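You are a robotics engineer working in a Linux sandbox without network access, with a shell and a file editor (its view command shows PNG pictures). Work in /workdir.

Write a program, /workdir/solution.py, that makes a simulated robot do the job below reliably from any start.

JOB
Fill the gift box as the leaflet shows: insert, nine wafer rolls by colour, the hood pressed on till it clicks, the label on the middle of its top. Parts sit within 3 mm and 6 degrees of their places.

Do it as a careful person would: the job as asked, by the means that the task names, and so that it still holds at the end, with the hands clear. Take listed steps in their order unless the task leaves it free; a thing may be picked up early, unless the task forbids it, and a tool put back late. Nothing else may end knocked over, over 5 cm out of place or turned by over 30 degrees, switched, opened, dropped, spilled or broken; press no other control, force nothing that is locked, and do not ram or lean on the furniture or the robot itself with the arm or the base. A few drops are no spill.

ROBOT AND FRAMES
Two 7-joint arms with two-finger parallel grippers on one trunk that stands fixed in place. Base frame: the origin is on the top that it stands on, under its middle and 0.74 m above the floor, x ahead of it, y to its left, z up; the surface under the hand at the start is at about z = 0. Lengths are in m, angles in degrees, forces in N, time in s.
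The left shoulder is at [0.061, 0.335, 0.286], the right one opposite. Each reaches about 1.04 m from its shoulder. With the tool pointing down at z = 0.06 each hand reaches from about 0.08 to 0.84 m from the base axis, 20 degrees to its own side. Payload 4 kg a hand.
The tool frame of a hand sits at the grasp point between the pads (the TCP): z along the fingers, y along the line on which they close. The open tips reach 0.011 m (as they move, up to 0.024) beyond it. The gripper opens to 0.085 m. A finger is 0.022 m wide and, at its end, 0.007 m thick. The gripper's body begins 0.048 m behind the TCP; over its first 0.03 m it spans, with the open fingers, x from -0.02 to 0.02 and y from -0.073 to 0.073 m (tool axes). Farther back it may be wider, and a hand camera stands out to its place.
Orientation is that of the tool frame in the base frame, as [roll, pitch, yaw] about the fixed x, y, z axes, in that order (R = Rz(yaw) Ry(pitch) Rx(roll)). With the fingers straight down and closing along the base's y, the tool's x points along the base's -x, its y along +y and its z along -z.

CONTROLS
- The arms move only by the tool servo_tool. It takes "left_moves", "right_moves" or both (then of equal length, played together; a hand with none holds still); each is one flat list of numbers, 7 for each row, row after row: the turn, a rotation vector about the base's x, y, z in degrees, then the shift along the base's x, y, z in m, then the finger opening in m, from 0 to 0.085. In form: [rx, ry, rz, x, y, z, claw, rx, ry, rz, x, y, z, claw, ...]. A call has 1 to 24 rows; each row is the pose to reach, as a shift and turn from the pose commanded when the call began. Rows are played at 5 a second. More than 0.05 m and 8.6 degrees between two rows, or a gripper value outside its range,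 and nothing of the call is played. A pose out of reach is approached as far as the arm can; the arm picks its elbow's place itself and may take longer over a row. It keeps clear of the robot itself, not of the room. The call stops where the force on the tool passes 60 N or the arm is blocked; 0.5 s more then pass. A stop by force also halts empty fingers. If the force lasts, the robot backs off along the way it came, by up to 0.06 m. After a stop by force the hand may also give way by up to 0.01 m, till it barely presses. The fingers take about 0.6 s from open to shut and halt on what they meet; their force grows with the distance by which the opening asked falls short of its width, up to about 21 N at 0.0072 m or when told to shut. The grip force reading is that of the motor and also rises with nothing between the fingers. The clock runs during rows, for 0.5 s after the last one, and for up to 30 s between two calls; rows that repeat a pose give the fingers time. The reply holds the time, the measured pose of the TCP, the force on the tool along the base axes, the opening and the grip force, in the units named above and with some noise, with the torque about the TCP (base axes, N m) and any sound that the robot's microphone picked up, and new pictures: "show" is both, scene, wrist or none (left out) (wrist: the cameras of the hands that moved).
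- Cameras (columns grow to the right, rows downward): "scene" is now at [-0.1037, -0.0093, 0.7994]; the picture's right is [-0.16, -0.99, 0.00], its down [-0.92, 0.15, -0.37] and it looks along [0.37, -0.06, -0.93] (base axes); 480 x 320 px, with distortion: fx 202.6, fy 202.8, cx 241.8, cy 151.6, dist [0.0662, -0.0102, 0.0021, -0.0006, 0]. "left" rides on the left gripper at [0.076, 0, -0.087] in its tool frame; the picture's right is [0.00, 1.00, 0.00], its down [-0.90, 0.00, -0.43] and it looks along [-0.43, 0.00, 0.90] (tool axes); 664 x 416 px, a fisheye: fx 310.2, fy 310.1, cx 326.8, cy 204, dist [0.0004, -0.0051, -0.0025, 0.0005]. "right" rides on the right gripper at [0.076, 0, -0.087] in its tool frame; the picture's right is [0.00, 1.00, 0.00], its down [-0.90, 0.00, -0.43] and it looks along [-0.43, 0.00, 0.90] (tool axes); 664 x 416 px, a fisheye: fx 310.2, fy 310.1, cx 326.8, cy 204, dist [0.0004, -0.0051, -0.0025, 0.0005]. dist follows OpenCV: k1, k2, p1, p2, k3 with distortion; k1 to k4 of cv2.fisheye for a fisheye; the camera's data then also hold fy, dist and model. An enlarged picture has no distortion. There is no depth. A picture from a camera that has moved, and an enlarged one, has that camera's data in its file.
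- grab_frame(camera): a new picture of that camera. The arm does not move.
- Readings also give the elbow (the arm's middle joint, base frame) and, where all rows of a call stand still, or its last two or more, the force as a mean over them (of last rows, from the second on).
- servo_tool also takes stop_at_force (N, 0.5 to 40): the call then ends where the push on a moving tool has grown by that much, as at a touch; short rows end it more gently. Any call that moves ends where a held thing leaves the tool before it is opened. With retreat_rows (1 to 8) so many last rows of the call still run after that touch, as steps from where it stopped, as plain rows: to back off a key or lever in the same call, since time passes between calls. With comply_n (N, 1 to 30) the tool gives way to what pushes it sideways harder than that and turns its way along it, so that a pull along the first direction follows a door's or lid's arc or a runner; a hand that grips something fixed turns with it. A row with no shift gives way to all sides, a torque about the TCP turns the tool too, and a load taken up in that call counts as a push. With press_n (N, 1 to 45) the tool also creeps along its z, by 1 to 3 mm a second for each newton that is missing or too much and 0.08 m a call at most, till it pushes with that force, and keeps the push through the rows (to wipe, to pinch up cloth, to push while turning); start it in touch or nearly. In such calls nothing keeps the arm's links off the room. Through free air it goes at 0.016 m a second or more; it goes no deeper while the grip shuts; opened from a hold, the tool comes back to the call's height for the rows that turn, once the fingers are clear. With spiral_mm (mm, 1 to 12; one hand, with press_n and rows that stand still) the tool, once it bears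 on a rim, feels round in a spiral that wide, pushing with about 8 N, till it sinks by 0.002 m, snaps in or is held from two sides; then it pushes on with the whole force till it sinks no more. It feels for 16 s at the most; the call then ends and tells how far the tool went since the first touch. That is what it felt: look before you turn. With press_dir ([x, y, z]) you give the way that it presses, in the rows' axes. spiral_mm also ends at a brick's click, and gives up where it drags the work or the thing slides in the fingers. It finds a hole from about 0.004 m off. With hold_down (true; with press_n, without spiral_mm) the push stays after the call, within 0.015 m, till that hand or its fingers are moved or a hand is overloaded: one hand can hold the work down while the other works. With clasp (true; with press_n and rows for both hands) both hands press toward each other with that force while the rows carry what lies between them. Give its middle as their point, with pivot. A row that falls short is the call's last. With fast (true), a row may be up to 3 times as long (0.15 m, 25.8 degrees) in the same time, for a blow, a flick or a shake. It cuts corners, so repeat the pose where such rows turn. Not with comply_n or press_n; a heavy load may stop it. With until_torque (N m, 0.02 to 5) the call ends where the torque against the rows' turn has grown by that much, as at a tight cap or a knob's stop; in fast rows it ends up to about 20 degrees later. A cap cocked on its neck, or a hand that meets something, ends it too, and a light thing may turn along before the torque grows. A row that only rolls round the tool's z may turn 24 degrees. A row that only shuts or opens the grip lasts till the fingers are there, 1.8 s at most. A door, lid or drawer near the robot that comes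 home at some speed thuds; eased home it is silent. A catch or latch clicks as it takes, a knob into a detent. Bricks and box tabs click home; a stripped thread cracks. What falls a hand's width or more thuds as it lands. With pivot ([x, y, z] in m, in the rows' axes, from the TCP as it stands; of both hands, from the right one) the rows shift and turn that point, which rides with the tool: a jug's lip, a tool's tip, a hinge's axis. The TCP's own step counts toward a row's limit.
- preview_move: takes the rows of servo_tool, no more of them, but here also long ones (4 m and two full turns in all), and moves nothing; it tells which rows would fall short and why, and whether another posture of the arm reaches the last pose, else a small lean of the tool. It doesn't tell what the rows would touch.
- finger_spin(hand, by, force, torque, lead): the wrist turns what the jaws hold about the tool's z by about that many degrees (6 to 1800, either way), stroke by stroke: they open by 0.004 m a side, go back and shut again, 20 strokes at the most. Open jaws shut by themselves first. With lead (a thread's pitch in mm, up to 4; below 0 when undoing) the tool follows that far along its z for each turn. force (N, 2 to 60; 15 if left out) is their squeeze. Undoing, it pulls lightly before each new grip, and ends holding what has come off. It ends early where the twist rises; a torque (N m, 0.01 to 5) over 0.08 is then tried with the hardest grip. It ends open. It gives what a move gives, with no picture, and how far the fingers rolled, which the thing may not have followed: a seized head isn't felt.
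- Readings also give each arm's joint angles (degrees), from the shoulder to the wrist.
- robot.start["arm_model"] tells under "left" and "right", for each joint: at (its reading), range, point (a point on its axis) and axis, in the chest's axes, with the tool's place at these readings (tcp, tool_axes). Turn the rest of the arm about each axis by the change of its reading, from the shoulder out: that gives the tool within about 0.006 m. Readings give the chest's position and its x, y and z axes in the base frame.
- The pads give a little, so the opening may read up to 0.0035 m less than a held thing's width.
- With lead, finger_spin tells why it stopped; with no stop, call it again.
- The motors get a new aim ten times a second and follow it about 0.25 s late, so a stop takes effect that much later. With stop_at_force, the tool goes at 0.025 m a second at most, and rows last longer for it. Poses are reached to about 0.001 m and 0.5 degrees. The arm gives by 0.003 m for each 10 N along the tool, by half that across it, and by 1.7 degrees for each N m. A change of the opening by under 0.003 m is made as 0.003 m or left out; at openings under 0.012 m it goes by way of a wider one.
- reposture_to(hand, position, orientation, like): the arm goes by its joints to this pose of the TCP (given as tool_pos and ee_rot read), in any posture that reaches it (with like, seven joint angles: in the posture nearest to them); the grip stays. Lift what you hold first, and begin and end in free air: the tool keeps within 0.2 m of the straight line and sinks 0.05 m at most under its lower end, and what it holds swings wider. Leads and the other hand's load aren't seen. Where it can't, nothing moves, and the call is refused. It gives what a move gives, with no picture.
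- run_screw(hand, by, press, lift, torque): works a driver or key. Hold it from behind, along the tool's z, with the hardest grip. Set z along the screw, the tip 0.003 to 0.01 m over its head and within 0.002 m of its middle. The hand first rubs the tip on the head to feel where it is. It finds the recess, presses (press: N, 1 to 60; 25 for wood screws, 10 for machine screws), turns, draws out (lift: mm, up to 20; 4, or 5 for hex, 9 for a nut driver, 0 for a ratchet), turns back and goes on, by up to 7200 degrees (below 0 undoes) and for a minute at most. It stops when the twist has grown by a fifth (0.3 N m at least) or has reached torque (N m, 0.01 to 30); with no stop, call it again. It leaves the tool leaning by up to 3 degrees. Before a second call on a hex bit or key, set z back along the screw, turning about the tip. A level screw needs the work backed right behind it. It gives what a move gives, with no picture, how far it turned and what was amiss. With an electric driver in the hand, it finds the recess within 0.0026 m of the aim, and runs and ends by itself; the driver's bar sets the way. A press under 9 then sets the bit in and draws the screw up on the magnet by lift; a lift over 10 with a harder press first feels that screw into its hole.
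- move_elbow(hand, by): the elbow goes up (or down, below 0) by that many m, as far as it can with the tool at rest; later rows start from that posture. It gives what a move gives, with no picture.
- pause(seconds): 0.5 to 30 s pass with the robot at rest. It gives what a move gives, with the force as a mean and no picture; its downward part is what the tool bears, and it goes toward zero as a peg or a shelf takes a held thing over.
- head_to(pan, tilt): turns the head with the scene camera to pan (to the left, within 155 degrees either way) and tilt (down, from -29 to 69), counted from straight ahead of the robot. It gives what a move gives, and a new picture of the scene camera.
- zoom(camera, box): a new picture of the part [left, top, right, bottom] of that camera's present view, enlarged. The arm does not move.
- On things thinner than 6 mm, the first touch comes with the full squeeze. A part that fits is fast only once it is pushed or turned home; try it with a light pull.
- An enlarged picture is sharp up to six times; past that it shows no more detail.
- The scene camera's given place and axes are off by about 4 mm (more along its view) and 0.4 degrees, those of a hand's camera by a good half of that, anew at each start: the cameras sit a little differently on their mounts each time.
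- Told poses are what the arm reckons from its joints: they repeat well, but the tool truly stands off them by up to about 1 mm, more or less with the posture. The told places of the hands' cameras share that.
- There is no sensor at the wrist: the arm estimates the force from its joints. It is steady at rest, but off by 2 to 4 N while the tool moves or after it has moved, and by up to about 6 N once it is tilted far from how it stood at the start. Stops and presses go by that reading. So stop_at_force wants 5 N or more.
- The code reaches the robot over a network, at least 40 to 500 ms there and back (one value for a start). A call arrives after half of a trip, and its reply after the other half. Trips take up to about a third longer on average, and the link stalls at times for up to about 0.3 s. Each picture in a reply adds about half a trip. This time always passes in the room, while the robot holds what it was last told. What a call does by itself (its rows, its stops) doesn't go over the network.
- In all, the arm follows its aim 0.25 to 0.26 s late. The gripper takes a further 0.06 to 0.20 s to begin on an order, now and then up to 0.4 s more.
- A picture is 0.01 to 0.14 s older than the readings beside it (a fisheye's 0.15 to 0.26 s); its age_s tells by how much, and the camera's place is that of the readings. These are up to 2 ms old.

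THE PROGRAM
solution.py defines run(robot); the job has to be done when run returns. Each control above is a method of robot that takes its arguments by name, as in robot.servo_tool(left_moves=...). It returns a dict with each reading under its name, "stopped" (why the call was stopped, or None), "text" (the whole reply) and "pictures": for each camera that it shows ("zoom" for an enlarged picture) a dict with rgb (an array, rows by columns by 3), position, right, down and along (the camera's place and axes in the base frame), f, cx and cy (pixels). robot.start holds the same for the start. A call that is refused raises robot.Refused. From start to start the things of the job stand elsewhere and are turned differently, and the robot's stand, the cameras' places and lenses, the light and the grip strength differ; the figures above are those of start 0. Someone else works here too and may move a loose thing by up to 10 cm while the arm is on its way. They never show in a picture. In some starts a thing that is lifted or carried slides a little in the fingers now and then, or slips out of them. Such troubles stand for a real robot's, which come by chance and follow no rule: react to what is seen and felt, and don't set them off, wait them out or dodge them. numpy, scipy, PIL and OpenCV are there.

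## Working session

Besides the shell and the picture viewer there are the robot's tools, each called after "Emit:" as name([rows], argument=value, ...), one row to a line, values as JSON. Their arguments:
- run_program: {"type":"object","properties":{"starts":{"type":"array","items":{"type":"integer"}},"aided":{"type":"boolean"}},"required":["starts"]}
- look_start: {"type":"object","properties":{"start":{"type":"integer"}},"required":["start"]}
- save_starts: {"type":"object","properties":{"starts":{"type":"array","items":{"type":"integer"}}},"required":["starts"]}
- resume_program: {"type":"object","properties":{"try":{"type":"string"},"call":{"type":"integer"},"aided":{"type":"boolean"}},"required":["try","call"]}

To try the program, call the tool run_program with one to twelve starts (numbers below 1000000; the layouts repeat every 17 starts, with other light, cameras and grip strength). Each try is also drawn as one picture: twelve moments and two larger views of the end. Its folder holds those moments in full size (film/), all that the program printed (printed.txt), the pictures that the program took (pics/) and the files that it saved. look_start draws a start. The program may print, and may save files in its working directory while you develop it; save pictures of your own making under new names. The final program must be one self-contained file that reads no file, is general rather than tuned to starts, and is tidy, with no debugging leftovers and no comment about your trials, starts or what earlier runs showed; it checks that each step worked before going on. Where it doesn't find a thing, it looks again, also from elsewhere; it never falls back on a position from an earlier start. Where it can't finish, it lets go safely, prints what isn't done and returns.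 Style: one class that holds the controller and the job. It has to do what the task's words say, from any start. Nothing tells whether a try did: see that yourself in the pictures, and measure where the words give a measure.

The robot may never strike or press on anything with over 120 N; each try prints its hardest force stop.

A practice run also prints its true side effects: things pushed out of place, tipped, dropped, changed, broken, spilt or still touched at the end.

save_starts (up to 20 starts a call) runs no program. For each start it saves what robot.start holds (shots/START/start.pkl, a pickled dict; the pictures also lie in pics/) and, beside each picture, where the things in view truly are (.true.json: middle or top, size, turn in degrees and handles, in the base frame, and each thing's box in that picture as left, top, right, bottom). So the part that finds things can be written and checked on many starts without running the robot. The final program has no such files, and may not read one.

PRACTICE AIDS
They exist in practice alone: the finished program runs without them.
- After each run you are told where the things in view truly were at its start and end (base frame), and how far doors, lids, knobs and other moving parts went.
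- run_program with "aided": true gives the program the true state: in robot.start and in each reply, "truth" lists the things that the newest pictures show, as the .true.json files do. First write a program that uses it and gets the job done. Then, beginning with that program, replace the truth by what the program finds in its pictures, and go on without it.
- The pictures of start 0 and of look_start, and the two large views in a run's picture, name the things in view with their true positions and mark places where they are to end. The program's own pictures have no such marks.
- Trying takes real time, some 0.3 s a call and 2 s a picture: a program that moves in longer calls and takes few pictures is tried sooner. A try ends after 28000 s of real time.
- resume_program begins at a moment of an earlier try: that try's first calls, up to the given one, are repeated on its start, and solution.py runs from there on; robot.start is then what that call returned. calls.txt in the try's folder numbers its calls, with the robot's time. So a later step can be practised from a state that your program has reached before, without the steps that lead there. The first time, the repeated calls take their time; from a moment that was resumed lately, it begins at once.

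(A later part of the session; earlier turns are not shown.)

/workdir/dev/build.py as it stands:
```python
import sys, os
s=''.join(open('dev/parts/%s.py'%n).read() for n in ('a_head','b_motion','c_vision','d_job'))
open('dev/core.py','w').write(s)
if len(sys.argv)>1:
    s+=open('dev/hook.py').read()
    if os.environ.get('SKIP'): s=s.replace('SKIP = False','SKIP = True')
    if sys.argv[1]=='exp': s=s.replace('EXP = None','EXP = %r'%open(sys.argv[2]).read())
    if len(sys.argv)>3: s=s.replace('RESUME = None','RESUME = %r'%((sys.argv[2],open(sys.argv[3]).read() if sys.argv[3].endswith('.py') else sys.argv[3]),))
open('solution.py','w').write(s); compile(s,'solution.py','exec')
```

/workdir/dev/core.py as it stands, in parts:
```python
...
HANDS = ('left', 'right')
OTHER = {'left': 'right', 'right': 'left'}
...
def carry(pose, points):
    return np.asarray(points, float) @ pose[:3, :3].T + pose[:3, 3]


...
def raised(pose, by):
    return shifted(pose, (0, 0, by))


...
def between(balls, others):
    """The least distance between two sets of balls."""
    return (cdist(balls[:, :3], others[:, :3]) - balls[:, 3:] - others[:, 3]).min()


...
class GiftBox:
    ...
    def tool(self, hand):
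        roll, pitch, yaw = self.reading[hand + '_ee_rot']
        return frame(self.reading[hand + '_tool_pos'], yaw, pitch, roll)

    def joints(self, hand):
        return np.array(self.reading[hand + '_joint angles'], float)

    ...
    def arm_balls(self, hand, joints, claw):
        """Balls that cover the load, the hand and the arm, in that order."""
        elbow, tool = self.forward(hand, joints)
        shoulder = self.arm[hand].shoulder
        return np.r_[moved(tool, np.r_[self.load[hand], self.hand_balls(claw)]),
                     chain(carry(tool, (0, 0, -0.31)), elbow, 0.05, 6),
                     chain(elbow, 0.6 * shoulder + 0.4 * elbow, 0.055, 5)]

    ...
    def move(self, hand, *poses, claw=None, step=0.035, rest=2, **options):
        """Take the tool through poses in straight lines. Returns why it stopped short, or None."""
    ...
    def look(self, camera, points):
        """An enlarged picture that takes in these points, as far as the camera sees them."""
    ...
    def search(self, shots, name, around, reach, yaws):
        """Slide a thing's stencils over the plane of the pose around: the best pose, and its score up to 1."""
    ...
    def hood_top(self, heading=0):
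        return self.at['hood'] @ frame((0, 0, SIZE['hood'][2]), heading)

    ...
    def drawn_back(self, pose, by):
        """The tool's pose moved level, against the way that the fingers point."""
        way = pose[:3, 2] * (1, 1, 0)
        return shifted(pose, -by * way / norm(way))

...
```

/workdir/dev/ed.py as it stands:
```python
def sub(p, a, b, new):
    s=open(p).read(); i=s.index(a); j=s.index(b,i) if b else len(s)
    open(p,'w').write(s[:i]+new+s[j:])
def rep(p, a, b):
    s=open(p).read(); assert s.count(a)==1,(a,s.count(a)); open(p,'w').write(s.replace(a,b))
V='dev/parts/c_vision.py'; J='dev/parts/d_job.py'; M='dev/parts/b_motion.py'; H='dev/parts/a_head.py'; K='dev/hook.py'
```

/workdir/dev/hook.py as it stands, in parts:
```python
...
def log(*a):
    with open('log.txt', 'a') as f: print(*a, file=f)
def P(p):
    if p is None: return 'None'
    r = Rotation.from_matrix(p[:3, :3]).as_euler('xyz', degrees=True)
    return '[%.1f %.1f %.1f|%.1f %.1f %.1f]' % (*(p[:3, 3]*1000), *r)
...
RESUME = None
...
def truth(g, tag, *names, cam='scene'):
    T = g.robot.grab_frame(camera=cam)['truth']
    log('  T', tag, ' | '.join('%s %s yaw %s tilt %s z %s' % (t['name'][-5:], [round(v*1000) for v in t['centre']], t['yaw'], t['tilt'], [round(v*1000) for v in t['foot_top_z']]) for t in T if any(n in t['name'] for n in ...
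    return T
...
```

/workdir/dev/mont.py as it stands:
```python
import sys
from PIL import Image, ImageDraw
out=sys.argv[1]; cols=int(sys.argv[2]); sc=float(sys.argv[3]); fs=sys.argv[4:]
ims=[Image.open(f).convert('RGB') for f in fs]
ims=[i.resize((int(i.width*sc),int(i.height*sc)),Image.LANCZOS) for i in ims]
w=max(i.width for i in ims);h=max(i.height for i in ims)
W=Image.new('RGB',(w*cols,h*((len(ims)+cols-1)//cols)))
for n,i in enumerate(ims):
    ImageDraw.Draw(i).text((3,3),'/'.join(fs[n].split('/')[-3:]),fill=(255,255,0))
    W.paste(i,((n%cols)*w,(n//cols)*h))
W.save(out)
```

View /tmp/m.png

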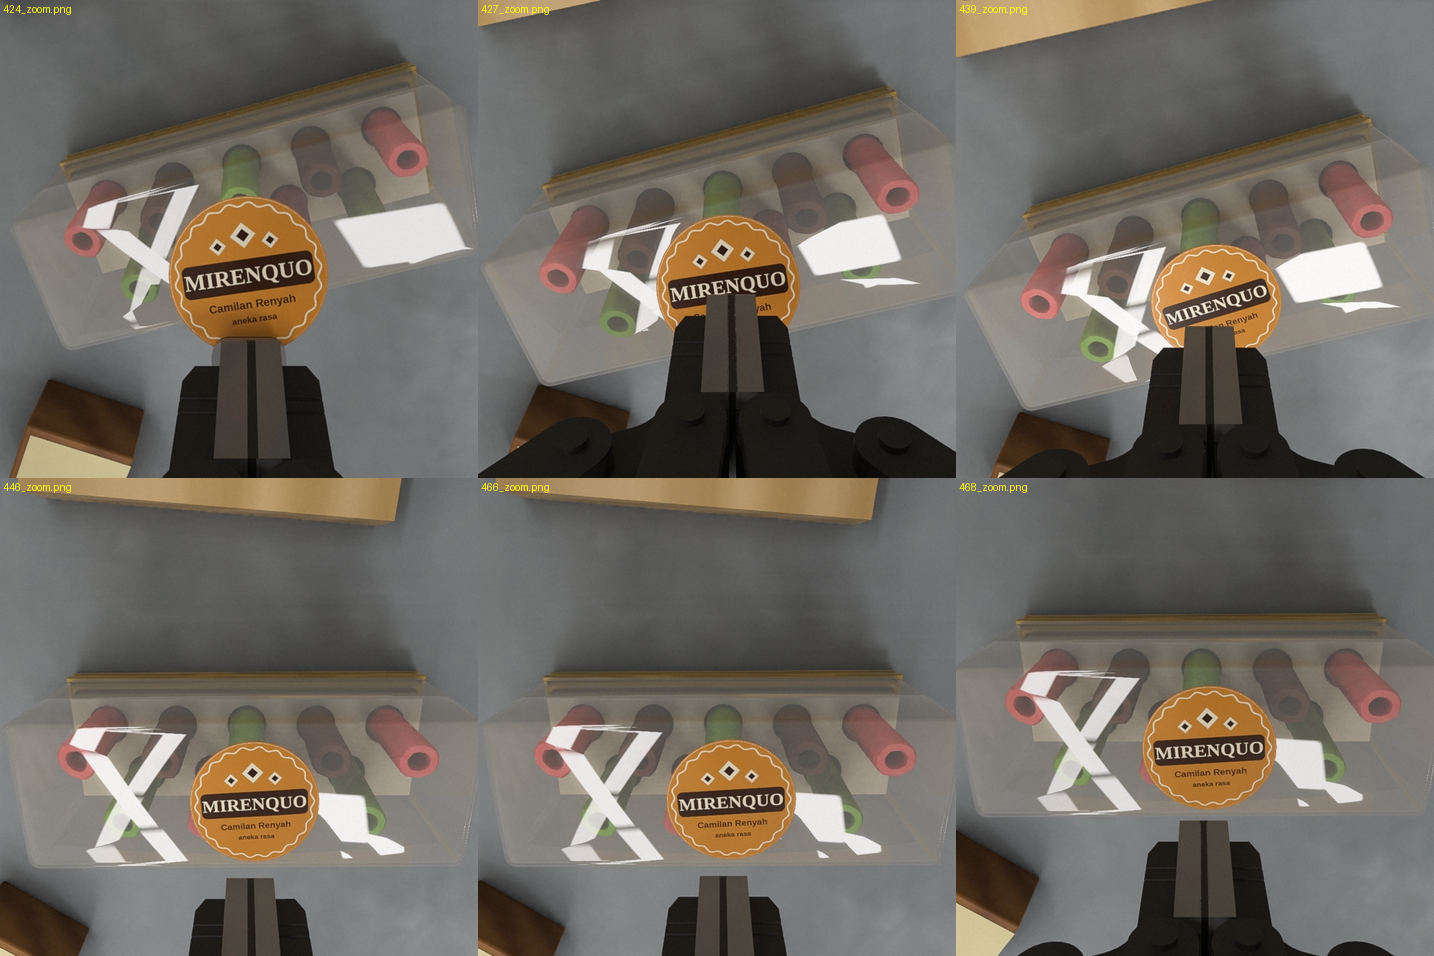

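```bash
cd /workdir && ls runs/054_start2005/s*label*.pkl && cat > dev/e10.py <<'EOF'
g.aim={h:g.tool(h)[:3,3] for h in HANDS}; g.claw={h:0 for h in HANDS}
hand=max(HANDS,key=lambda h:g.tool(h)[2,2]); presser=OTHER[hand]
def T(tag): truth(g,tag,'gift label','hood')
log(hand,P(g.tool(hand)),P(g.tool(presser))); T('begin')
g.move(presser, rest=9, press_n=10, hold_down=True, press_dir=[0, 0, -1]); T('pinned')
g.move(hand, raised(g.tool(hand), 0.003), claw=0.007, rest=3); T('opened')
g.move(hand, g.drawn_back(g.tool(hand), 0.014), step=0.002, rest=0); T('back14')
g.move(hand, raised(g.drawn_back(g.tool(hand), 0.026), 0.004), step=0.005, rest=0); T('back40')
g.move(presser, raised(g.tool(presser), 0.035), step=0.005); T('up')
EOF
python dev/build.py dev /workdir/$(ls runs/054_start2005/s*press_label.pkl) dev/e10.py
```

```text
runs/054_start2005/s303_place_label.pkl
runs/054_start2005/s403_press_label.pkl
```

Emit:
resume_program(try="053_start2005", call=382, aided=true)

```text
start 2005: the program ran to its end; ended at 737 s after 0 calls; force stops 0; side effects: gift label is still touched; picture: runs/055_start2005/film.png
truly, at the start (base frame, m): gift box base middle [0.287, -0.141, 0.01], turned -175.0 degrees; holed insert middle [0.267, 0.055, 0.015], turned 150.0 degrees; pink wafer roll middle [0.265, -0.268, 0.048], turned -90.0 degrees; pink wafer roll middle [0.265, -0.32, 0.048], turned -90.0 degrees; pink wafer roll middle [0.265, -0.372, 0.048], turned -90.0 degrees; pink wafer roll middle [0.315, -0.268, 0.048], turned -90.0 degrees; chocolate wafer roll middle [0.315, -0.32, 0.048], turned -90.0 degrees; chocolate wafer roll middle [0.315, -0.372, 0.048], turned -90.0 degrees; green wafer roll middle [0.365, -0.268, 0.048], turned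 -90.0 degrees; green wafer roll middle [0.365, -0.32, 0.048], turned -90.0 degrees; green wafer roll middle [0.365, -0.372, 0.048], turned -90.0 degrees; gift label middle [0.405, 0.02, 0.046], turned -123.0 degrees; clear hood middle [0.362, 0.189, 0.043], turned 171.0 degrees; label block middle [0.427, 0.006, 0.023], turned -123.0 degrees; leaflet middle [0.643, -0.189, 0.133], turned -90.0 degrees; roll rack middle [0.315, -0.32, 0.015], turned -90.0 degrees
truly, at the end (base frame, m): gift box base middle [0.293, -0.142, 0.01], turned -176.0 degrees; holed insert middle [0.293, -0.142, 0.019], turned 4.0 degrees; pink wafer roll middle [0.276, -0.131, 0.047], turned -26.0 degrees; pink wafer roll middle [0.308, -0.128, 0.047], turned -12.0 degrees; pink wafer roll middle [0.23, -0.159, 0.047], turned -26.0 degrees; pink wafer roll middle [0.357, -0.15, 0.047], turned -71.0 degrees; chocolate wafer roll middle [0.326, -0.152, 0.047], turned -55.0 degrees; chocolate wafer roll middle [0.262, -0.157, 0.047], turned -41.0 degrees; green wafer roll middle [0.245, -0.133, 0.047], turned -56.0 degrees; green wafer roll middle [0.341, -0.126, 0.047], turned -56.0 degrees; green wafer roll middle [0.294, -0.154, 0.047], turned -42.0 degrees; gift label middle [0.293, -0.146, 0.105], turned 178.0 degrees; clear hood middle [0.293, -0.142, 0.053], turned -176.0 degrees; label block middle [0.426, 0.006, 0.023], turned -123.0 degrees; roll rack middle [0.315, -0.32, 0.015], turned -90.0 degrees; leaflet middle [0.643, -0.189, 0.133], turned -90.0 degrees
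Traceback (most recent call last):
  File "solution.py", line 1770, in run
    exec(RESUME[1], globals(), {'g': g})
    ~~~~^^^^^^^^^^^^^^^^^^^^^^^^^^^^^^^^
  File "<string>", line 2, in <module>
  File "<string>", line 2, in <lambda>
NameError: name 'g' is not defined
```

```bash
cd /workdir && python - <<'EOF'
exec(open('dev/ed.py').read())
rep(K,"exec(RESUME[1], globals(), {'g': g})","globals().update(g=g); exec(RESUME[1], globals())")
EOF
python dev/build.py dev /workdir/runs/054_start2005/s403_press_label.pkl dev/e10.py
```

```text
(no output)
```

Emit:
resume_program(try="053_start2005", call=382, aided=true)

```text
start 2005: the program ran to its end; ended at 748 s after 11 calls; force stops 0; side effects: none; picture: runs/056_start2005/film.png
truly, at the start (base frame, m): gift box base middle [0.287, -0.141, 0.01], turned -175.0 degrees; holed insert middle [0.267, 0.055, 0.015], turned 150.0 degrees; pink wafer roll middle [0.265, -0.268, 0.048], turned -90.0 degrees; pink wafer roll middle [0.265, -0.32, 0.048], turned -90.0 degrees; pink wafer roll middle [0.265, -0.372, 0.048], turned -90.0 degrees; pink wafer roll middle [0.315, -0.268, 0.048], turned -90.0 degrees; chocolate wafer roll middle [0.315, -0.32, 0.048], turned -90.0 degrees; chocolate wafer roll middle [0.315, -0.372, 0.048], turned -90.0 degrees; green wafer roll middle [0.365, -0.268, 0.048], turned -90.0 degrees; green wafer roll middle [0.365, -0.32, 0.048], turned -90.0 degrees; green wafer roll middle [0.365, -0.372, 0.048], turned -90.0 degrees; gift label middle [0.405, 0.02, 0.046], turned -123.0 degrees; clear hood middle [0.362, 0.189, 0.043], turned 171.0 degrees; label block middle [0.427, 0.006, 0.023], turned -123.0 degrees; leaflet middle [0.643, -0.189, 0.133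], turned -90.0 degrees; roll rack middle [0.315, -0.32, 0.015], turned -90.0 degrees
truly, at the end (base frame, m): gift box base middle [0.293, -0.142, 0.01], turned -176.0 degrees; holed insert middle [0.293, -0.142, 0.019], turned 4.0 degrees; pink wafer roll middle [0.275, -0.131, 0.047], turned -26.0 degrees; pink wafer roll middle [0.308, -0.128, 0.047], turned -12.0 degrees; pink wafer roll middle [0.23, -0.159, 0.047], turned -26.0 degrees; pink wafer roll middle [0.357, -0.151, 0.047], turned -71.0 degrees; chocolate wafer roll middle [0.325, -0.153, 0.047], turned -55.0 degrees; chocolate wafer roll middle [0.262, -0.157, 0.047], turned -41.0 degrees; green wafer roll middle [0.245, -0.134, 0.047], turned -56.0 degrees; green wafer roll middle [0.34, -0.127, 0.047], turned -56.0 degrees; green wafer roll middle [0.293, -0.155, 0.047], turned -42.0 degrees; gift label middle [0.292, -0.142, 0.096], turned -180.0 degrees; clear hood middle [0.293, -0.142, 0.053], turned -176.0 degrees; label block middle [0.426, 0.006, 0.023], turned -123.0 degrees; roll rack middle [0.315, -0.32, 0.015], turned -90.0 degrees; leaflet middle [0.643, -0.189, 0.133], turned -90.0 degrees
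```

```bash
cd /workdir && grep -v "^       err" runs/056_start2005/log.txt | cut -c1-210; grep -A22 "place_label" runs/054_start2005/log.txt >/dev/null; grep -n "press_n" runs/054_start2005/log.txt | head -1 | cut -c1-60
```

```text
left [299.8 -107.6 120.8|-110.1 0.0 169.1] [289.5 -161.3 127.9|179.9 0.0 -101.0]
  T begin label [293, -146, 105] yaw 178.0 tilt 26 z [95, 116] |  hood [293, -142, 53] yaw -176.0 tilt 0 z [10, 96]
  #405 739s ser r [289.5, -160.9, 120.7] [-179.9, 0.3, -101.0] F [-0.6, 1.1, 9.5] g 0.0 16.9 {'press_n': 10, 'hold_down': True, 'press_dir': [0, 0, -1]}  ['right_still pressing with: 10']
  T pinned label [293, -145, 108] yaw 179.0 tilt 49 z [96, 121] |  hood [293, -142, 53] yaw -176.0 tilt 0 z [10, 96]
  #407 741s ser l [299.8, -107.7, 123.3] [-110.2, 0.0, 169.1] F [0.1, -0.1, -0.9] g 7.7 0.1   ['right_still pressing with: 10']
  T opened label [293, -144, 106] yaw -180.0 tilt 33 z [96, 117] |  hood [293, -142, 53] yaw -176.0 tilt 0 z [10, 96]
  #409 743s ser l [302.2, -93.5, 123.5] [-110.2, 0.0, 169.2] F [1.5, -0.2, -1.8] g 7.7 0.1   ['right_still pressing with: 10']
  T back14 label [293, -141, 97] yaw -180.0 tilt 3 z [96, 98] |  hood [293, -142, 53] yaw -176.0 tilt 0 z [10, 96]
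  #411 745s ser l [306.3, -67.9, 127.6] [-110.1, -0.1, 169.1] F [1.1, 1.2, -1.0] g 7.7 0.1   ['right_still pressing with: 10']
  T back40 label [293, -141, 97] yaw -180.0 tilt 2 z [96, 98] |  hood [293, -142, 53] yaw -176.0 tilt 0 z [10, 96]
  #413 748s ser r [289.1, -161.4, 152.1] [179.9, 0.0, -101.0] F [0.1, 1.4, 0.0] g 0.0 21.4   
  T up label [292, -142, 96] yaw -180.0 tilt 0 z [96, 97] |  hood [293, -142, 53] yaw -176.0 tilt 0 z [10, 96]
749:  #392 738s ser r [289.0, -159.6, 120.5] [-179.9, 0.1, -
```

```bash
cd /workdir && cat > dev/e11.py <<'EOF'
log(P(g.tool('left')),P(g.tool('right')),{k:v for k,v in g.reading.items() if 'force' in k or 'gap' in k or 'torque' in k}); truth(g,'now','gift label','hood')
EOF
python dev/build.py dev /workdir/runs/054_start2005/s403_press_label.pkl dev/e11.py
```

```text
(no output)
```

Emit:
resume_program(try="053_start2005", call=384, aided=true)

```text
start 2005: the program ran to its end; ended at 741 s after 1 calls; force stops 0; side effects: gift label is still touched; picture: runs/057_start2005/film.png
truly, at the start (base frame, m): gift box base middle [0.287, -0.141, 0.01], turned -175.0 degrees; holed insert middle [0.267, 0.055, 0.015], turned 150.0 degrees; pink wafer roll middle [0.265, -0.268, 0.048], turned -90.0 degrees; pink wafer roll middle [0.265, -0.32, 0.048], turned -90.0 degrees; pink wafer roll middle [0.265, -0.372, 0.048], turned -90.0 degrees; pink wafer roll middle [0.315, -0.268, 0.048], turned -90.0 degrees; chocolate wafer roll middle [0.315, -0.32, 0.048], turned -90.0 degrees; chocolate wafer roll middle [0.315, -0.372, 0.048], turned -90.0 degrees; green wafer roll middle [0.365, -0.268, 0.048], turned -90.0 degrees; green wafer roll middle [0.365, -0.32, 0.048], turned -90.0 degrees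; green wafer roll middle [0.365, -0.372, 0.048], turned -90.0 degrees; gift label middle [0.405, 0.02, 0.046], turned -123.0 degrees; clear hood middle [0.362, 0.189, 0.043], turned 171.0 degrees; label block middle [0.427, 0.006, 0.023], turned -123.0 degrees; leaflet middle [0.643, -0.189, 0.133], turned -90.0 degrees; roll rack middle [0.315, -0.32, 0.015], turned -90.0 degrees
truly, at the end (base frame, m): gift box base middle [0.293, -0.142, 0.01], turned -176.0 degrees; holed insert middle [0.293, -0.142, 0.019], turned 4.0 degrees; pink wafer roll middle [0.276, -0.131, 0.046], turned -26.0 degrees; pink wafer roll middle [0.308, -0.128, 0.046], turned -12.0 degrees; pink wafer roll middle [0.23, -0.159, 0.046], turned -26.0 degrees; pink wafer roll middle [0.357, -0.15, 0.046], turned -71.0 degrees; chocolate wafer roll middle [0.326, -0.152, 0.046], turned -55.0 degrees; chocolate wafer roll middle [0.262, -0.157, 0.046], turned -41.0 degrees; green wafer roll middle [0.245, -0.133, 0.046], turned -56.0 degrees; green wafer roll middle [0.341, -0.126, 0.046], turned -56.0 degrees; green wafer roll middle [0.294, -0.154, 0.046], turned -42.0 degrees; gift label middle [0.293, -0.145, 0.106], turned -179.0 degrees; clear hood middle [0.293, -0.142, 0.053], turned -176.0 degrees; roll rack middle [0.315, -0.32, 0.015], turned -90.0 degrees; label block middle [0.426, 0.006, 0.023], turned -123.0 degrees; leaflet middle [0.643, -0.189, 0.133], turned -90.0 degrees
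```

```bash
cd /workdir && cut -c1-500 runs/057_start2005/log.txt
```

```text
[299.4 -107.6 123.6|-110.2 0.0 169.2] [289.7 -160.8 120.5|-180.0 0.1 -101.0] {'left_contact_force': [-0.4, 0.0, -2.3], 'left_mean force': [-0.29, 0.04, -2.19], 'left_ft_torque': [-0.34, 0.15, 0.12], 'left_finger_gap': 0.0061, 'left_finger_force': 0.3, 'right_contact_force': [-0.4, 0.1, 9.1], 'right_mean force': [-0.79, 0.44, 9.18], 'right_ft_torque': [0.07, 0.07, -0.02], 'right_finger_gap': 0.0, 'right_finger_force': 16.8}
  T now label [293, -145, 106] yaw -179.0 tilt 39 z [95, 117] |  hood [293, -142, 53] yaw -176.0 tilt 0 z [10, 96]
```

Emit:
resume_program(try="053_start2005", call=385, aided=true)

```text
start 2005: the program ran to its end; ended at 743 s after 1 calls; force stops 0; side effects: gift label is still touched; picture: runs/058_start2005/film.png
truly, at the start (base frame, m): gift box base middle [0.287, -0.141, 0.01], turned -175.0 degrees; holed insert middle [0.267, 0.055, 0.015], turned 150.0 degrees; pink wafer roll middle [0.265, -0.268, 0.048], turned -90.0 degrees; pink wafer roll middle [0.265, -0.32, 0.048], turned -90.0 degrees; pink wafer roll middle [0.265, -0.372, 0.048], turned -90.0 degrees; pink wafer roll middle [0.315, -0.268, 0.048], turned -90.0 degrees; chocolate wafer roll middle [0.315, -0.32, 0.048], turned -90.0 degrees; chocolate wafer roll middle [0.315, -0.372, 0.048], turned -90.0 degrees; green wafer roll middle [0.365, -0.268, 0.048], turned -90.0 degrees; green wafer roll middle [0.365, -0.32, 0.048], turned -90.0 degrees; green wafer roll middle [0.365, -0.372, 0.048], turned -90.0 degrees; gift label middle [0.405, 0.02, 0.046], turned -123.0 degrees; clear hood middle [0.362, 0.189, 0.043], turned 171.0 degrees; label block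 middle [0.427, 0.006, 0.023], turned -123.0 degrees; leaflet middle [0.643, -0.189, 0.133], turned -90.0 degrees; roll rack middle [0.315, -0.32, 0.015], turned -90.0 degrees
truly, at the end (base frame, m): gift box base middle [0.293, -0.142, 0.01], turned -176.0 degrees; holed insert middle [0.293, -0.142, 0.019], turned 4.0 degrees; pink wafer roll middle [0.276, -0.131, 0.046], turned -26.0 degrees; pink wafer roll middle [0.308, -0.128, 0.046], turned -12.0 degrees; pink wafer roll middle [0.23, -0.159, 0.046], turned -26.0 degrees; pink wafer roll middle [0.357, -0.15, 0.046], turned -71.0 degrees; chocolate wafer roll middle [0.326, -0.152, 0.046], turned -55.0 degrees; chocolate wafer roll middle [0.262, -0.157, 0.046], turned -41.0 degrees; green wafer roll middle [0.245, -0.133, 0.046], turned -56.0 degrees; green wafer roll middle [0.341, -0.126, 0.046], turned -56.0 degrees; green wafer roll middle [0.294, -0.154, 0.046], turned -42.0 degrees; gift label middle [0.293, -0.142, 0.103], turned -179.0 degrees; clear hood middle [0.293, -0.142, 0.053], turned -176.0 degrees; label block middle [0.426, 0.006, 0.023], turned -123.0 degrees; roll rack middle [0.315, -0.32, 0.015], turned -90.0 degrees; leaflet middle [0.643, -0.189, 0.133], turned -90.0 degrees
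```

```bash
cd /workdir && cut -c1-500 runs/058_start2005/log.txt
```

```text
[302.5 -93.9 123.7|-110.2 0.0 169.2] [289.6 -160.7 120.4|-180.0 0.1 -101.0] {'left_contact_force': [1.7, -0.2, -1.5], 'left_ft_torque': [-0.29, 0.24, -0.09], 'left_finger_gap': 0.0061, 'left_finger_force': 0.1, 'right_contact_force': [-0.5, 0.2, 9.1], 'right_ft_torque': [0.06, 0.08, -0.02], 'right_finger_gap': 0.0, 'right_finger_force': 16.7}
  T now label [293, -142, 103] yaw -179.0 tilt 26 z [95, 111] |  hood [293, -142, 53] yaw -176.0 tilt 0 z [10, 96]
```

Emit:
resume_program(try="053_start2005", call=386, aided=true)

```text
start 2005: the program ran to its end; ended at 744 s after 1 calls; force stops 0; side effects: gift label is still touched; picture: runs/059_start2005/film.png
truly, at the start (base frame, m): gift box base middle [0.287, -0.141, 0.01], turned -175.0 degrees; holed insert middle [0.267, 0.055, 0.015], turned 150.0 degrees; pink wafer roll middle [0.265, -0.268, 0.048], turned -90.0 degrees; pink wafer roll middle [0.265, -0.32, 0.048], turned -90.0 degrees; pink wafer roll middle [0.265, -0.372, 0.048], turned -90.0 degrees; pink wafer roll middle [0.315, -0.268, 0.048], turned -90.0 degrees; chocolate wafer roll middle [0.315, -0.32, 0.048], turned -90.0 degrees; chocolate wafer roll middle [0.315, -0.372, 0.048], turned -90.0 degrees; green wafer roll middle [0.365, -0.268, 0.048], turned -90.0 degrees; green wafer roll middle [0.365, -0.32, 0.048], turned -90.0 degrees; green wafer roll middle [0.365, -0.372, 0.048], turned -90.0 degrees; gift label middle [0.405, 0.02, 0.046], turned -123.0 degrees; clear hood middle [0.362, 0.189, 0.043], turned 171.0 degrees; label block middle [0.427, 0.006, 0.023], turned -123.0 degrees; leaflet middle [0.643, -0.189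, 0.133], turned -90.0 degrees; roll rack middle [0.315, -0.32, 0.015], turned -90.0 degrees
truly, at the end (base frame, m): gift box base middle [0.293, -0.142, 0.01], turned -176.0 degrees; holed insert middle [0.293, -0.142, 0.019], turned 4.0 degrees; pink wafer roll middle [0.276, -0.131, 0.046], turned -26.0 degrees; pink wafer roll middle [0.308, -0.128, 0.046], turned -12.0 degrees; pink wafer roll middle [0.23, -0.159, 0.046], turned -26.0 degrees; pink wafer roll middle [0.357, -0.15, 0.046], turned -71.0 degrees; chocolate wafer roll middle [0.326, -0.152, 0.046], turned -55.0 degrees; chocolate wafer roll middle [0.262, -0.157, 0.046], turned -41.0 degrees; green wafer roll middle [0.245, -0.133, 0.046], turned -56.0 degrees; green wafer roll middle [0.341, -0.126, 0.046], turned -56.0 degrees; green wafer roll middle [0.294, -0.154, 0.046], turned -42.0 degrees; gift label middle [0.293, -0.142, 0.103], turned -179.0 degrees; clear hood middle [0.293, -0.142, 0.053], turned -176.0 degrees; label block middle [0.426, 0.006, 0.023], turned -123.0 degrees; roll rack middle [0.315, -0.32, 0.015], turned -90.0 degrees; leaflet middle [0.643, -0.189, 0.133], turned -90.0 degrees
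```

```bash
cd /workdir && cut -c1-500 runs/059_start2005/log.txt; for r in runs/05[012]_*; do grep -A14 "hold_down" $r/log.txt | grep -E "^  T|^  #" | head -9 | python -c "
import sys,re
o=[]
for l in sys.stdin:
    if l.startswith('  T'):
        m=re.search(r'yaw (\S+) tilt (\d+) z \[(\d+), (\d+)',l); o.append('y%s t%s'%(m[1][:-2],m[2]))
    else:
        m=re.search(r'F \[(.*?)\] g (\S+)',l); o.append('g%s F%.0f'%(m[2],sum(float(x)**2 for x in m[1].split(','))**.5))
print('$r'[5:],' '.join(o))"; done
```

```text
[307.2 -67.9 128.3|-110.1 0.0 169.2] [289.6 -160.7 120.4|-180.0 0.1 -101.0] {'left_contact_force': [0.5, 0.9, -0.9], 'left_ft_torque': [-0.13, 0.12, 0.13], 'left_finger_gap': 0.0061, 'left_finger_force': 0.1, 'right_contact_force': [-0.5, 0.2, 9.1], 'right_ft_torque': [0.06, 0.06, 0.0], 'right_finger_gap': 0.0, 'right_finger_force': 16.7}
  T now label [293, -142, 103] yaw -179.0 tilt 26 z [95, 111] |  hood [293, -142, 53] yaw -176.0 tilt 0 z [10, 96]
050_start1008 g0.0 F10 g6.0 F6 g6.0 F5 y154 t2 g6.0 F1 y154 t1 g0.0 F1 y154 t0 g0.0 F2
050_start1032 g0.0 F9 g8.0 F2 g8.0 F2 y23 t1 g8.0 F4 y23 t0 g0.0 F3 y23 t0 g0.0 F4
050_start1044 g0.0 F9 g6.1 F1 g6.1 F2 y43 t16 g6.1 F1 y43 t3 g0.0 F2 y43 t0 g0.0 F1
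050_start1094 g0.0 F10 g6.0 F3 g6.0 F3 y132 t1 g6.0 F2 y132 t1 g0.0 F2 y132 t0 g0.0 F2
050_start1097 g0.0 F11 g5.9 F5 g5.9 F5 y152 t3 g5.9 F6 y152 t3 g0.0 F3 y152 t0 g0.0 F6
050_start37 g0.0 F9 g6.0 F4 g6.0 F5 y72 t27 g6.0 F5 y69 t33 g0.0 F2 y68 t33 g0.3 F5
050_start41 g0.0 F11 g6.0 F3 g6.0 F4 y40 t3 g6.0 F2 y40 t3 g0.0 F1 y40 t0 g0.0 F2
050_start42 g0.0 F10 g5.9 F5 g5.9 F4 y20 t3 g5.9 F4 y20 t3 g0.0 F2 y20 t0 g0.0 F4
050_start44 g0.0 F10 g5.9 F2 g5.9 F3 y170 t3 g5.9 F1 y170 t3 g0.0 F1 y170 t0 g0.0 F1
050_start45 g0.0 F10 g7.6 F0 g7.6 F3 y144 t2 g7.6 F4 y144 t2 g0.0 F4 y144 t0 g0.0 F4
050_start46 g0.0 F10 g7.5 F6 g7.5 F7 y31 t2 g7.5 F8 y31 t2 g0.0 F1 y31 t0 g0.0 F8
050_start47 g0.0 F11 g6.0 F2 g6.0 F2 y135 t2 g6.0 F4 y135 t2 g0.0 F2 y135 t0 g0.0 F3
051_start37 g0.0 F12 g6.0 F4 g6.0 F3 y121 t4 g6.0 F3 y121 t3 g0.0 F1 y121 t0 g0.0 F3
051_start48 g0.0 F11 g6.3 F3 g6.3 F2 y172 t21 g6.3 F4 y172 t1 g0.0 F2 y172 t0 g0.0 F4
051_start49 g0.0 F10 g8.0 F6 g8.0 F3 y156 t31 g8.0 F4 y156 t30 g0.0 F1 y157 t1 g0.0 F3
051_start50 g0.0 F12 g6.0 F1 g6.0 F3 y170 t4 g6.0 F2 y170 t4 g0.0 F1 y170 t0 g0.0 F1
051_start51 g0.0 F10 g7.6 F1 g7.6 F2 y128 t3 g7.6 F2 y128 t3 g0.0 F2 y128 t0 g0.0 F2
051_start52 g0.0 F11 g7.5 F6 g7.5 F7 y39 t20 g7.5 F5 y39 t1 g0.0 F2 y39 t0 g0.0 F5
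051_start53 g0.0 F10 g7.6 F2 g7.6 F3 y135 t2 g7.6 F1 y135 t2 g0.0 F1 y135 t0 g0.0 F1
051_start54 
051_start55 g0.0 F11 g6.1 F4 g6.1 F6 y153 t2 g6.1 F5 y153 t2 g0.0 F2 y153 t0 g0.0 F5
051_start56 g0.0 F10 g6.1 F5 g6.1 F4 y151 t1 g6.1 F3 y151 t1 g0.0 F1 y151 t0 g0.0 F3
051_start57 g0.0 F11 g6.5 F2 g6.5 F2 y136 t2 g6.5 F1 y136 t2 g0.0 F2 y136 t0 g0.0 F2
051_start58 g0.0 F10 g8.0 F4 g8.0 F3 y42 t20 g8.0 F3 y42 t3 g0.0 F3 y42 t0 g0.0 F3
052_start54 g0.0 F10 g6.8 F2 g6.8 F1 y138 t3 g6.8 F2 y138 t2 g0.0 F1 y138 t0 g0.0 F2
052_start59 g0.0 F10 g8.0 F2 g8.0 F2 y22 t3 g8.0 F1 y22 t2 g0.0 F3 y22 t0 g0.0 F1
052_start61 g0.0 F10 g7.8 F2 g7.8 F2 y163 t3 g7.8 F3 y163 t3 g0.0 F2 y163 t0 g0.0 F3
052_start62 g0.0 F10 g6.1 F4 g6.1 F4 y139 t3 g6.1 F4 y139 t3 g0.0 F1 y139 t0 g0.0 F4
052_start63 g0.0 F9 g6.1 F3 g6.1 F4 y26 t2 g6.1 F1 y26 t2 g0.0 F4 y26 t0 g0.0 F1
052_start64 g0.0 F12 g7.6 F3 g7.6 F2 y132 t3 g7.6 F2 y132 t3 g0.0 F3 y132 t0 g0.0 F2
052_start65 g0.0 F10 g6.0 F3 g6.0 F4 y173 t5 g6.0 F4 y173 t4 g0.0 F2 y173 t0 g0.0 F5
052_start66 g0.0 F10 g5.9 F2 g5.9 F2 y153 t3 g5.9 F3 y153 t2 g0.0 F1 y153 t0 g0.0 F3
052_start67 g0.0 F10 g6.0 F4 g6.0 F5 y177 t1 g6.0 F4 y177 t1 g0.0 F2 y177 t0 g0.0 F4
052_start68 g0.0 F10 g6.0 F3 g6.0 F1 y150 t4 g6.0 F1 y150 t3 g0.0 F2 y150 t0 g0.0 F1
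052_start69 g0.0 F11 g6.4 F2 g6.4 F2 y42 t15 g6.4 F1 y42 t3 g0.0 F1 y42 t0 g0.0 F1
052_start70 g0.0 F11 g8.0 F2 g8.0 F3 y136 t2 g8.0 F3 y136 t2 g0.0 F2 y136 t0 g0.0 F3
```

```bash
cd /workdir && cat > dev/e11.py <<'EOF'
g.aim={h:g.tool(h)[:3,3] for h in HANDS}
top=g.hood_top(); pts=carry(top,list(product((-.035,.035),(-.035,.035),(0,.02))))
for c in ('left','right'): g.look(c,pts)
g.move('right', raised(g.tool('right'), 0.001), step=0.0005,claw=0); truth(g,'1','gift label'); g.look('left',pts)
g.move('right', raised(g.tool('right'), 0.003), step=0.0005,claw=0); truth(g,'4','gift label'); g.look('left',pts)
g.move('right', raised(g.tool('right'), 0.03), step=0.005,claw=0); truth(g,'34','gift label')
EOF
python dev/build.py dev /workdir/runs/054_start2005/s403_press_label.pkl dev/e11.py
```

```text
(no output)
```

Emit:
resume_program(try="053_start2005", call=386, aided=true)

```text
start 2005: the program ran to its end; ended at 751 s after 10 calls; force stops 0; side effects: none; picture: runs/060_start2005/film.png
truly, at the start (base frame, m): gift box base middle [0.287, -0.141, 0.01], turned -175.0 degrees; holed insert middle [0.267, 0.055, 0.015], turned 150.0 degrees; pink wafer roll middle [0.265, -0.268, 0.048], turned -90.0 degrees; pink wafer roll middle [0.265, -0.32, 0.048], turned -90.0 degrees; pink wafer roll middle [0.265, -0.372, 0.048], turned -90.0 degrees; pink wafer roll middle [0.315, -0.268, 0.048], turned -90.0 degrees; chocolate wafer roll middle [0.315, -0.32, 0.048], turned -90.0 degrees; chocolate wafer roll middle [0.315, -0.372, 0.048], turned -90.0 degrees; green wafer roll middle [0.365, -0.268, 0.048], turned -90.0 degrees; green wafer roll middle [0.365, -0.32, 0.048], turned -90.0 degrees; green wafer roll middle [0.365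, -0.372, 0.048], turned -90.0 degrees; gift label middle [0.405, 0.02, 0.046], turned -123.0 degrees; clear hood middle [0.362, 0.189, 0.043], turned 171.0 degrees; label block middle [0.427, 0.006, 0.023], turned -123.0 degrees; leaflet middle [0.643, -0.189, 0.133], turned -90.0 degrees; roll rack middle [0.315, -0.32, 0.015], turned -90.0 degrees
truly, at the end (base frame, m): gift box base middle [0.293, -0.142, 0.01], turned -176.0 degrees; holed insert middle [0.292, -0.142, 0.019], turned 4.0 degrees; pink wafer roll middle [0.275, -0.131, 0.047], turned -26.0 degrees; pink wafer roll middle [0.307, -0.128, 0.047], turned -12.0 degrees; pink wafer roll middle [0.229, -0.159, 0.047], turned -26.0 degrees; pink wafer roll middle [0.357, -0.151, 0.047], turned -71.0 degrees; chocolate wafer roll middle [0.325, -0.153, 0.047], turned -55.0 degrees; chocolate wafer roll middle [0.262, -0.157, 0.047], turned -41.0 degrees; green wafer roll middle [0.244, -0.134, 0.047], turned -56.0 degrees; green wafer roll middle [0.34, -0.126, 0.047], turned -56.0 degrees; green wafer roll middle [0.293, -0.154, 0.047], turned -42.0 degrees; gift label middle [0.289, -0.141, 0.096], turned -171.0 degrees; clear hood middle [0.293, -0.142, 0.053], turned -176.0 degrees; label block middle [0.426, 0.006, 0.023], turned -123.0 degrees; roll rack middle [0.315, -0.32, 0.015], turned -90.0 degrees; leaflet middle [0.643, -0.189, 0.133], turned -90.0 degrees
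```

```bash
cd /workdir && grep -v "^       err" runs/060_start2005/log.txt | cut -c1-160; python dev/mont.py /tmp/m.png 4 0.55 runs/060_start2005/z*.png
```

```text
  #406 746s ser r [289.6, -160.7, 120.4] [180.0, 0.2, -101.0] F [-0.5, 0.3, 9.1] g 0.0 16.9   
  T 1 label [293, -142, 103] yaw -179.0 tilt 26 z [95, 111]
  #409 749s ser r [289.4, -160.9, 120.5] [180.0, 0.1, -101.0] F [1.2, 1.0, 3.4] g 0.0 16.9   
  T 4 label [292, -143, 103] yaw -179.0 tilt 25 z [95, 111]
  #412 751s ser r [289.1, -161.5, 150.3] [179.9, 0.0, -101.0] F [-0.5, 1.8, -0.4] g 0.0 21.9   
  T 34 label [289, -141, 96] yaw -171.0 tilt 0 z [96, 97]
```

View /tmp/m.png

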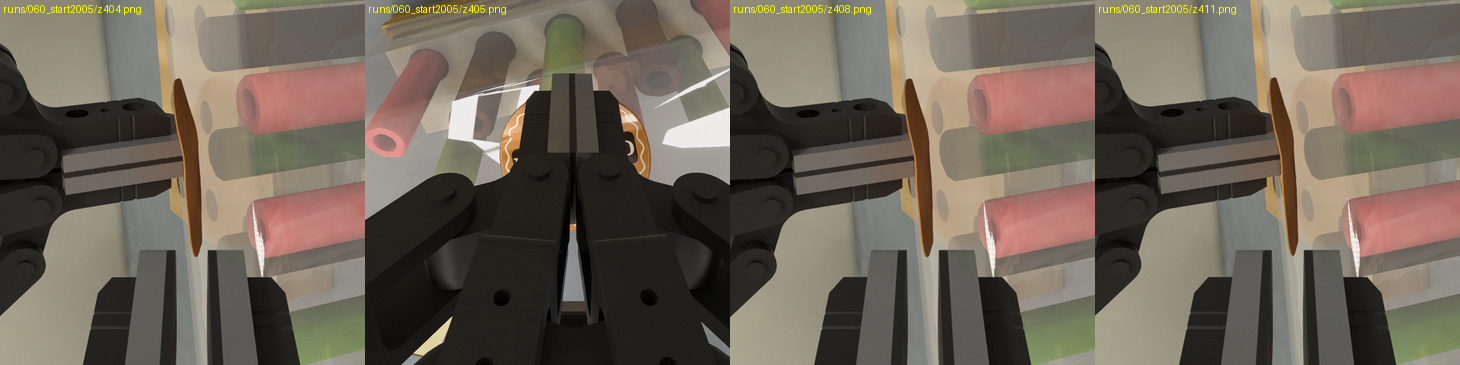

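```bash
cd /workdir && cat > dev/e11.py <<'EOF'
g.aim={h:g.tool(h)[:3,3] for h in HANDS}; g.claw={'left':.007,'right':0}
hand,presser='left','right'
laid=g.tool(hand); laid[:3,3]=(.2998,-.1076,.1208)
def T(tag): truth(g,tag,'gift label','hood')
g.move(hand, raised(g.drawn_back(laid, 0.04), 0.024), raised(laid,0.024), step=0.01); T('over')
log('gap',between(g.arm_balls(hand,g.joints(hand),.007),g.arm_balls(presser,g.joints(presser),0)))
g.move(hand, raised(laid,-0.002), step=0.003, stop_at_force=5); T('down')
g.look('left',carry(g.hood_top(),list(product((-.035,.035),(-.035,.035),(0,.02)))))
g.move(hand, raised(g.drawn_back(laid, 0.003), 0.01),raised(g.drawn_back(laid, 0.04), 0.01), step=0.005); T('off')
g.move(presser, raised(g.tool(presser), 0.035), step=0.005); T('up')
EOF
python dev/build.py dev /workdir/runs/054_start2005/s403_press_label.pkl dev/e11.py
```

```text
(no output)
```

Emit:
resume_program(try="053_start2005", call=386, aided=true)

```text
start 2005: the program ran to its end; ended at 755 s after 9 calls; force stops 0; side effects: none; picture: runs/061_start2005/film.png
truly, at the start (base frame, m): gift box base middle [0.287, -0.141, 0.01], turned -175.0 degrees; holed insert middle [0.267, 0.055, 0.015], turned 150.0 degrees; pink wafer roll middle [0.265, -0.268, 0.048], turned -90.0 degrees; pink wafer roll middle [0.265, -0.32, 0.048], turned -90.0 degrees; pink wafer roll middle [0.265, -0.372, 0.048], turned -90.0 degrees; pink wafer roll middle [0.315, -0.268, 0.048], turned -90.0 degrees; chocolate wafer roll middle [0.315, -0.32, 0.048], turned -90.0 degrees; chocolate wafer roll middle [0.315, -0.372, 0.048], turned -90.0 degrees; green wafer roll middle [0.365, -0.268, 0.048], turned -90.0 degrees; green wafer roll middle [0.365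, -0.32, 0.048], turned -90.0 degrees; green wafer roll middle [0.365, -0.372, 0.048], turned -90.0 degrees; gift label middle [0.405, 0.02, 0.046], turned -123.0 degrees; clear hood middle [0.362, 0.189, 0.043], turned 171.0 degrees; label block middle [0.427, 0.006, 0.023], turned -123.0 degrees; leaflet middle [0.643, -0.189, 0.133], turned -90.0 degrees; roll rack middle [0.315, -0.32, 0.015], turned -90.0 degrees
truly, at the end (base frame, m): gift box base middle [0.293, -0.142, 0.01], turned -176.0 degrees; holed insert middle [0.292, -0.142, 0.019], turned 4.0 degrees; pink wafer roll middle [0.275, -0.131, 0.047], turned -26.0 degrees; pink wafer roll middle [0.308, -0.128, 0.047], turned -12.0 degrees; pink wafer roll middle [0.229, -0.159, 0.047], turned -26.0 degrees; pink wafer roll middle [0.357, -0.15, 0.047], turned -71.0 degrees; chocolate wafer roll middle [0.325, -0.153, 0.047], turned -55.0 degrees; chocolate wafer roll middle [0.262, -0.157, 0.047], turned -41.0 degrees; green wafer roll middle [0.244, -0.133, 0.047], turned -56.0 degrees; green wafer roll middle [0.34, -0.126, 0.047], turned -56.0 degrees; green wafer roll middle [0.293, -0.154, 0.047], turned -42.0 degrees; gift label middle [0.292, -0.141, 0.096], turned -179.0 degrees; clear hood middle [0.293, -0.142, 0.053], turned -176.0 degrees; label block middle [0.426, 0.006, 0.023], turned -123.0 degrees; roll rack middle [0.315, -0.32, 0.015], turned -90.0 degrees; leaflet middle [0.643, -0.189, 0.133], turned -90.0 degrees
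```

```bash
cd /workdir && grep -v "^       err" runs/061_start2005/log.txt | cut -c1-220
```

```text
  #404 746s ser l [299.5, -107.2, 144.6] [-110.1, -0.1, 169.0] F [1.2, 1.1, -2.3] g 6.1 0.1   ['right_still pressing with: 10']
  T over label [293, -142, 103] yaw -179.0 tilt 26 z [95, 111] |  hood [293, -142, 53] yaw -176.0 tilt 0 z [10, 96]
gap 0.009103704140977109
  #406 749s ser l [299.8, -106.3, 121.9] [-110.1, -0.1, 169.0] F [0.3, 0.8, -1.7] g 6.1 0.1 {'stop_at_force': 5} STOP stopped in row 10 (left hand): the force on the tool changed by as much as was asked; the commanded po
  T down label [293, -141, 98] yaw -179.0 tilt 3 z [95, 100] |  hood [293, -142, 53] yaw -176.0 tilt 0 z [10, 96]
  #409 752s ser l [307.4, -67.9, 131.1] [-110.1, -0.1, 169.0] F [1.1, 0.2, -2.3] g 6.1 0.0   ['right_still pressing with: 10']
  T off label [293, -141, 97] yaw -179.0 tilt 2 z [95, 99] |  hood [293, -142, 53] yaw -176.0 tilt 0 z [10, 96]
  #411 755s ser r [288.9, -161.3, 151.9] [179.9, 0.0, -101.0] F [0.8, 0.4, 0.0] g 0.0 21.9   
  T up label [292, -141, 96] yaw -179.0 tilt 0 z [96, 97] |  hood [293, -142, 53] yaw -176.0 tilt 0 z [10, 96]
```

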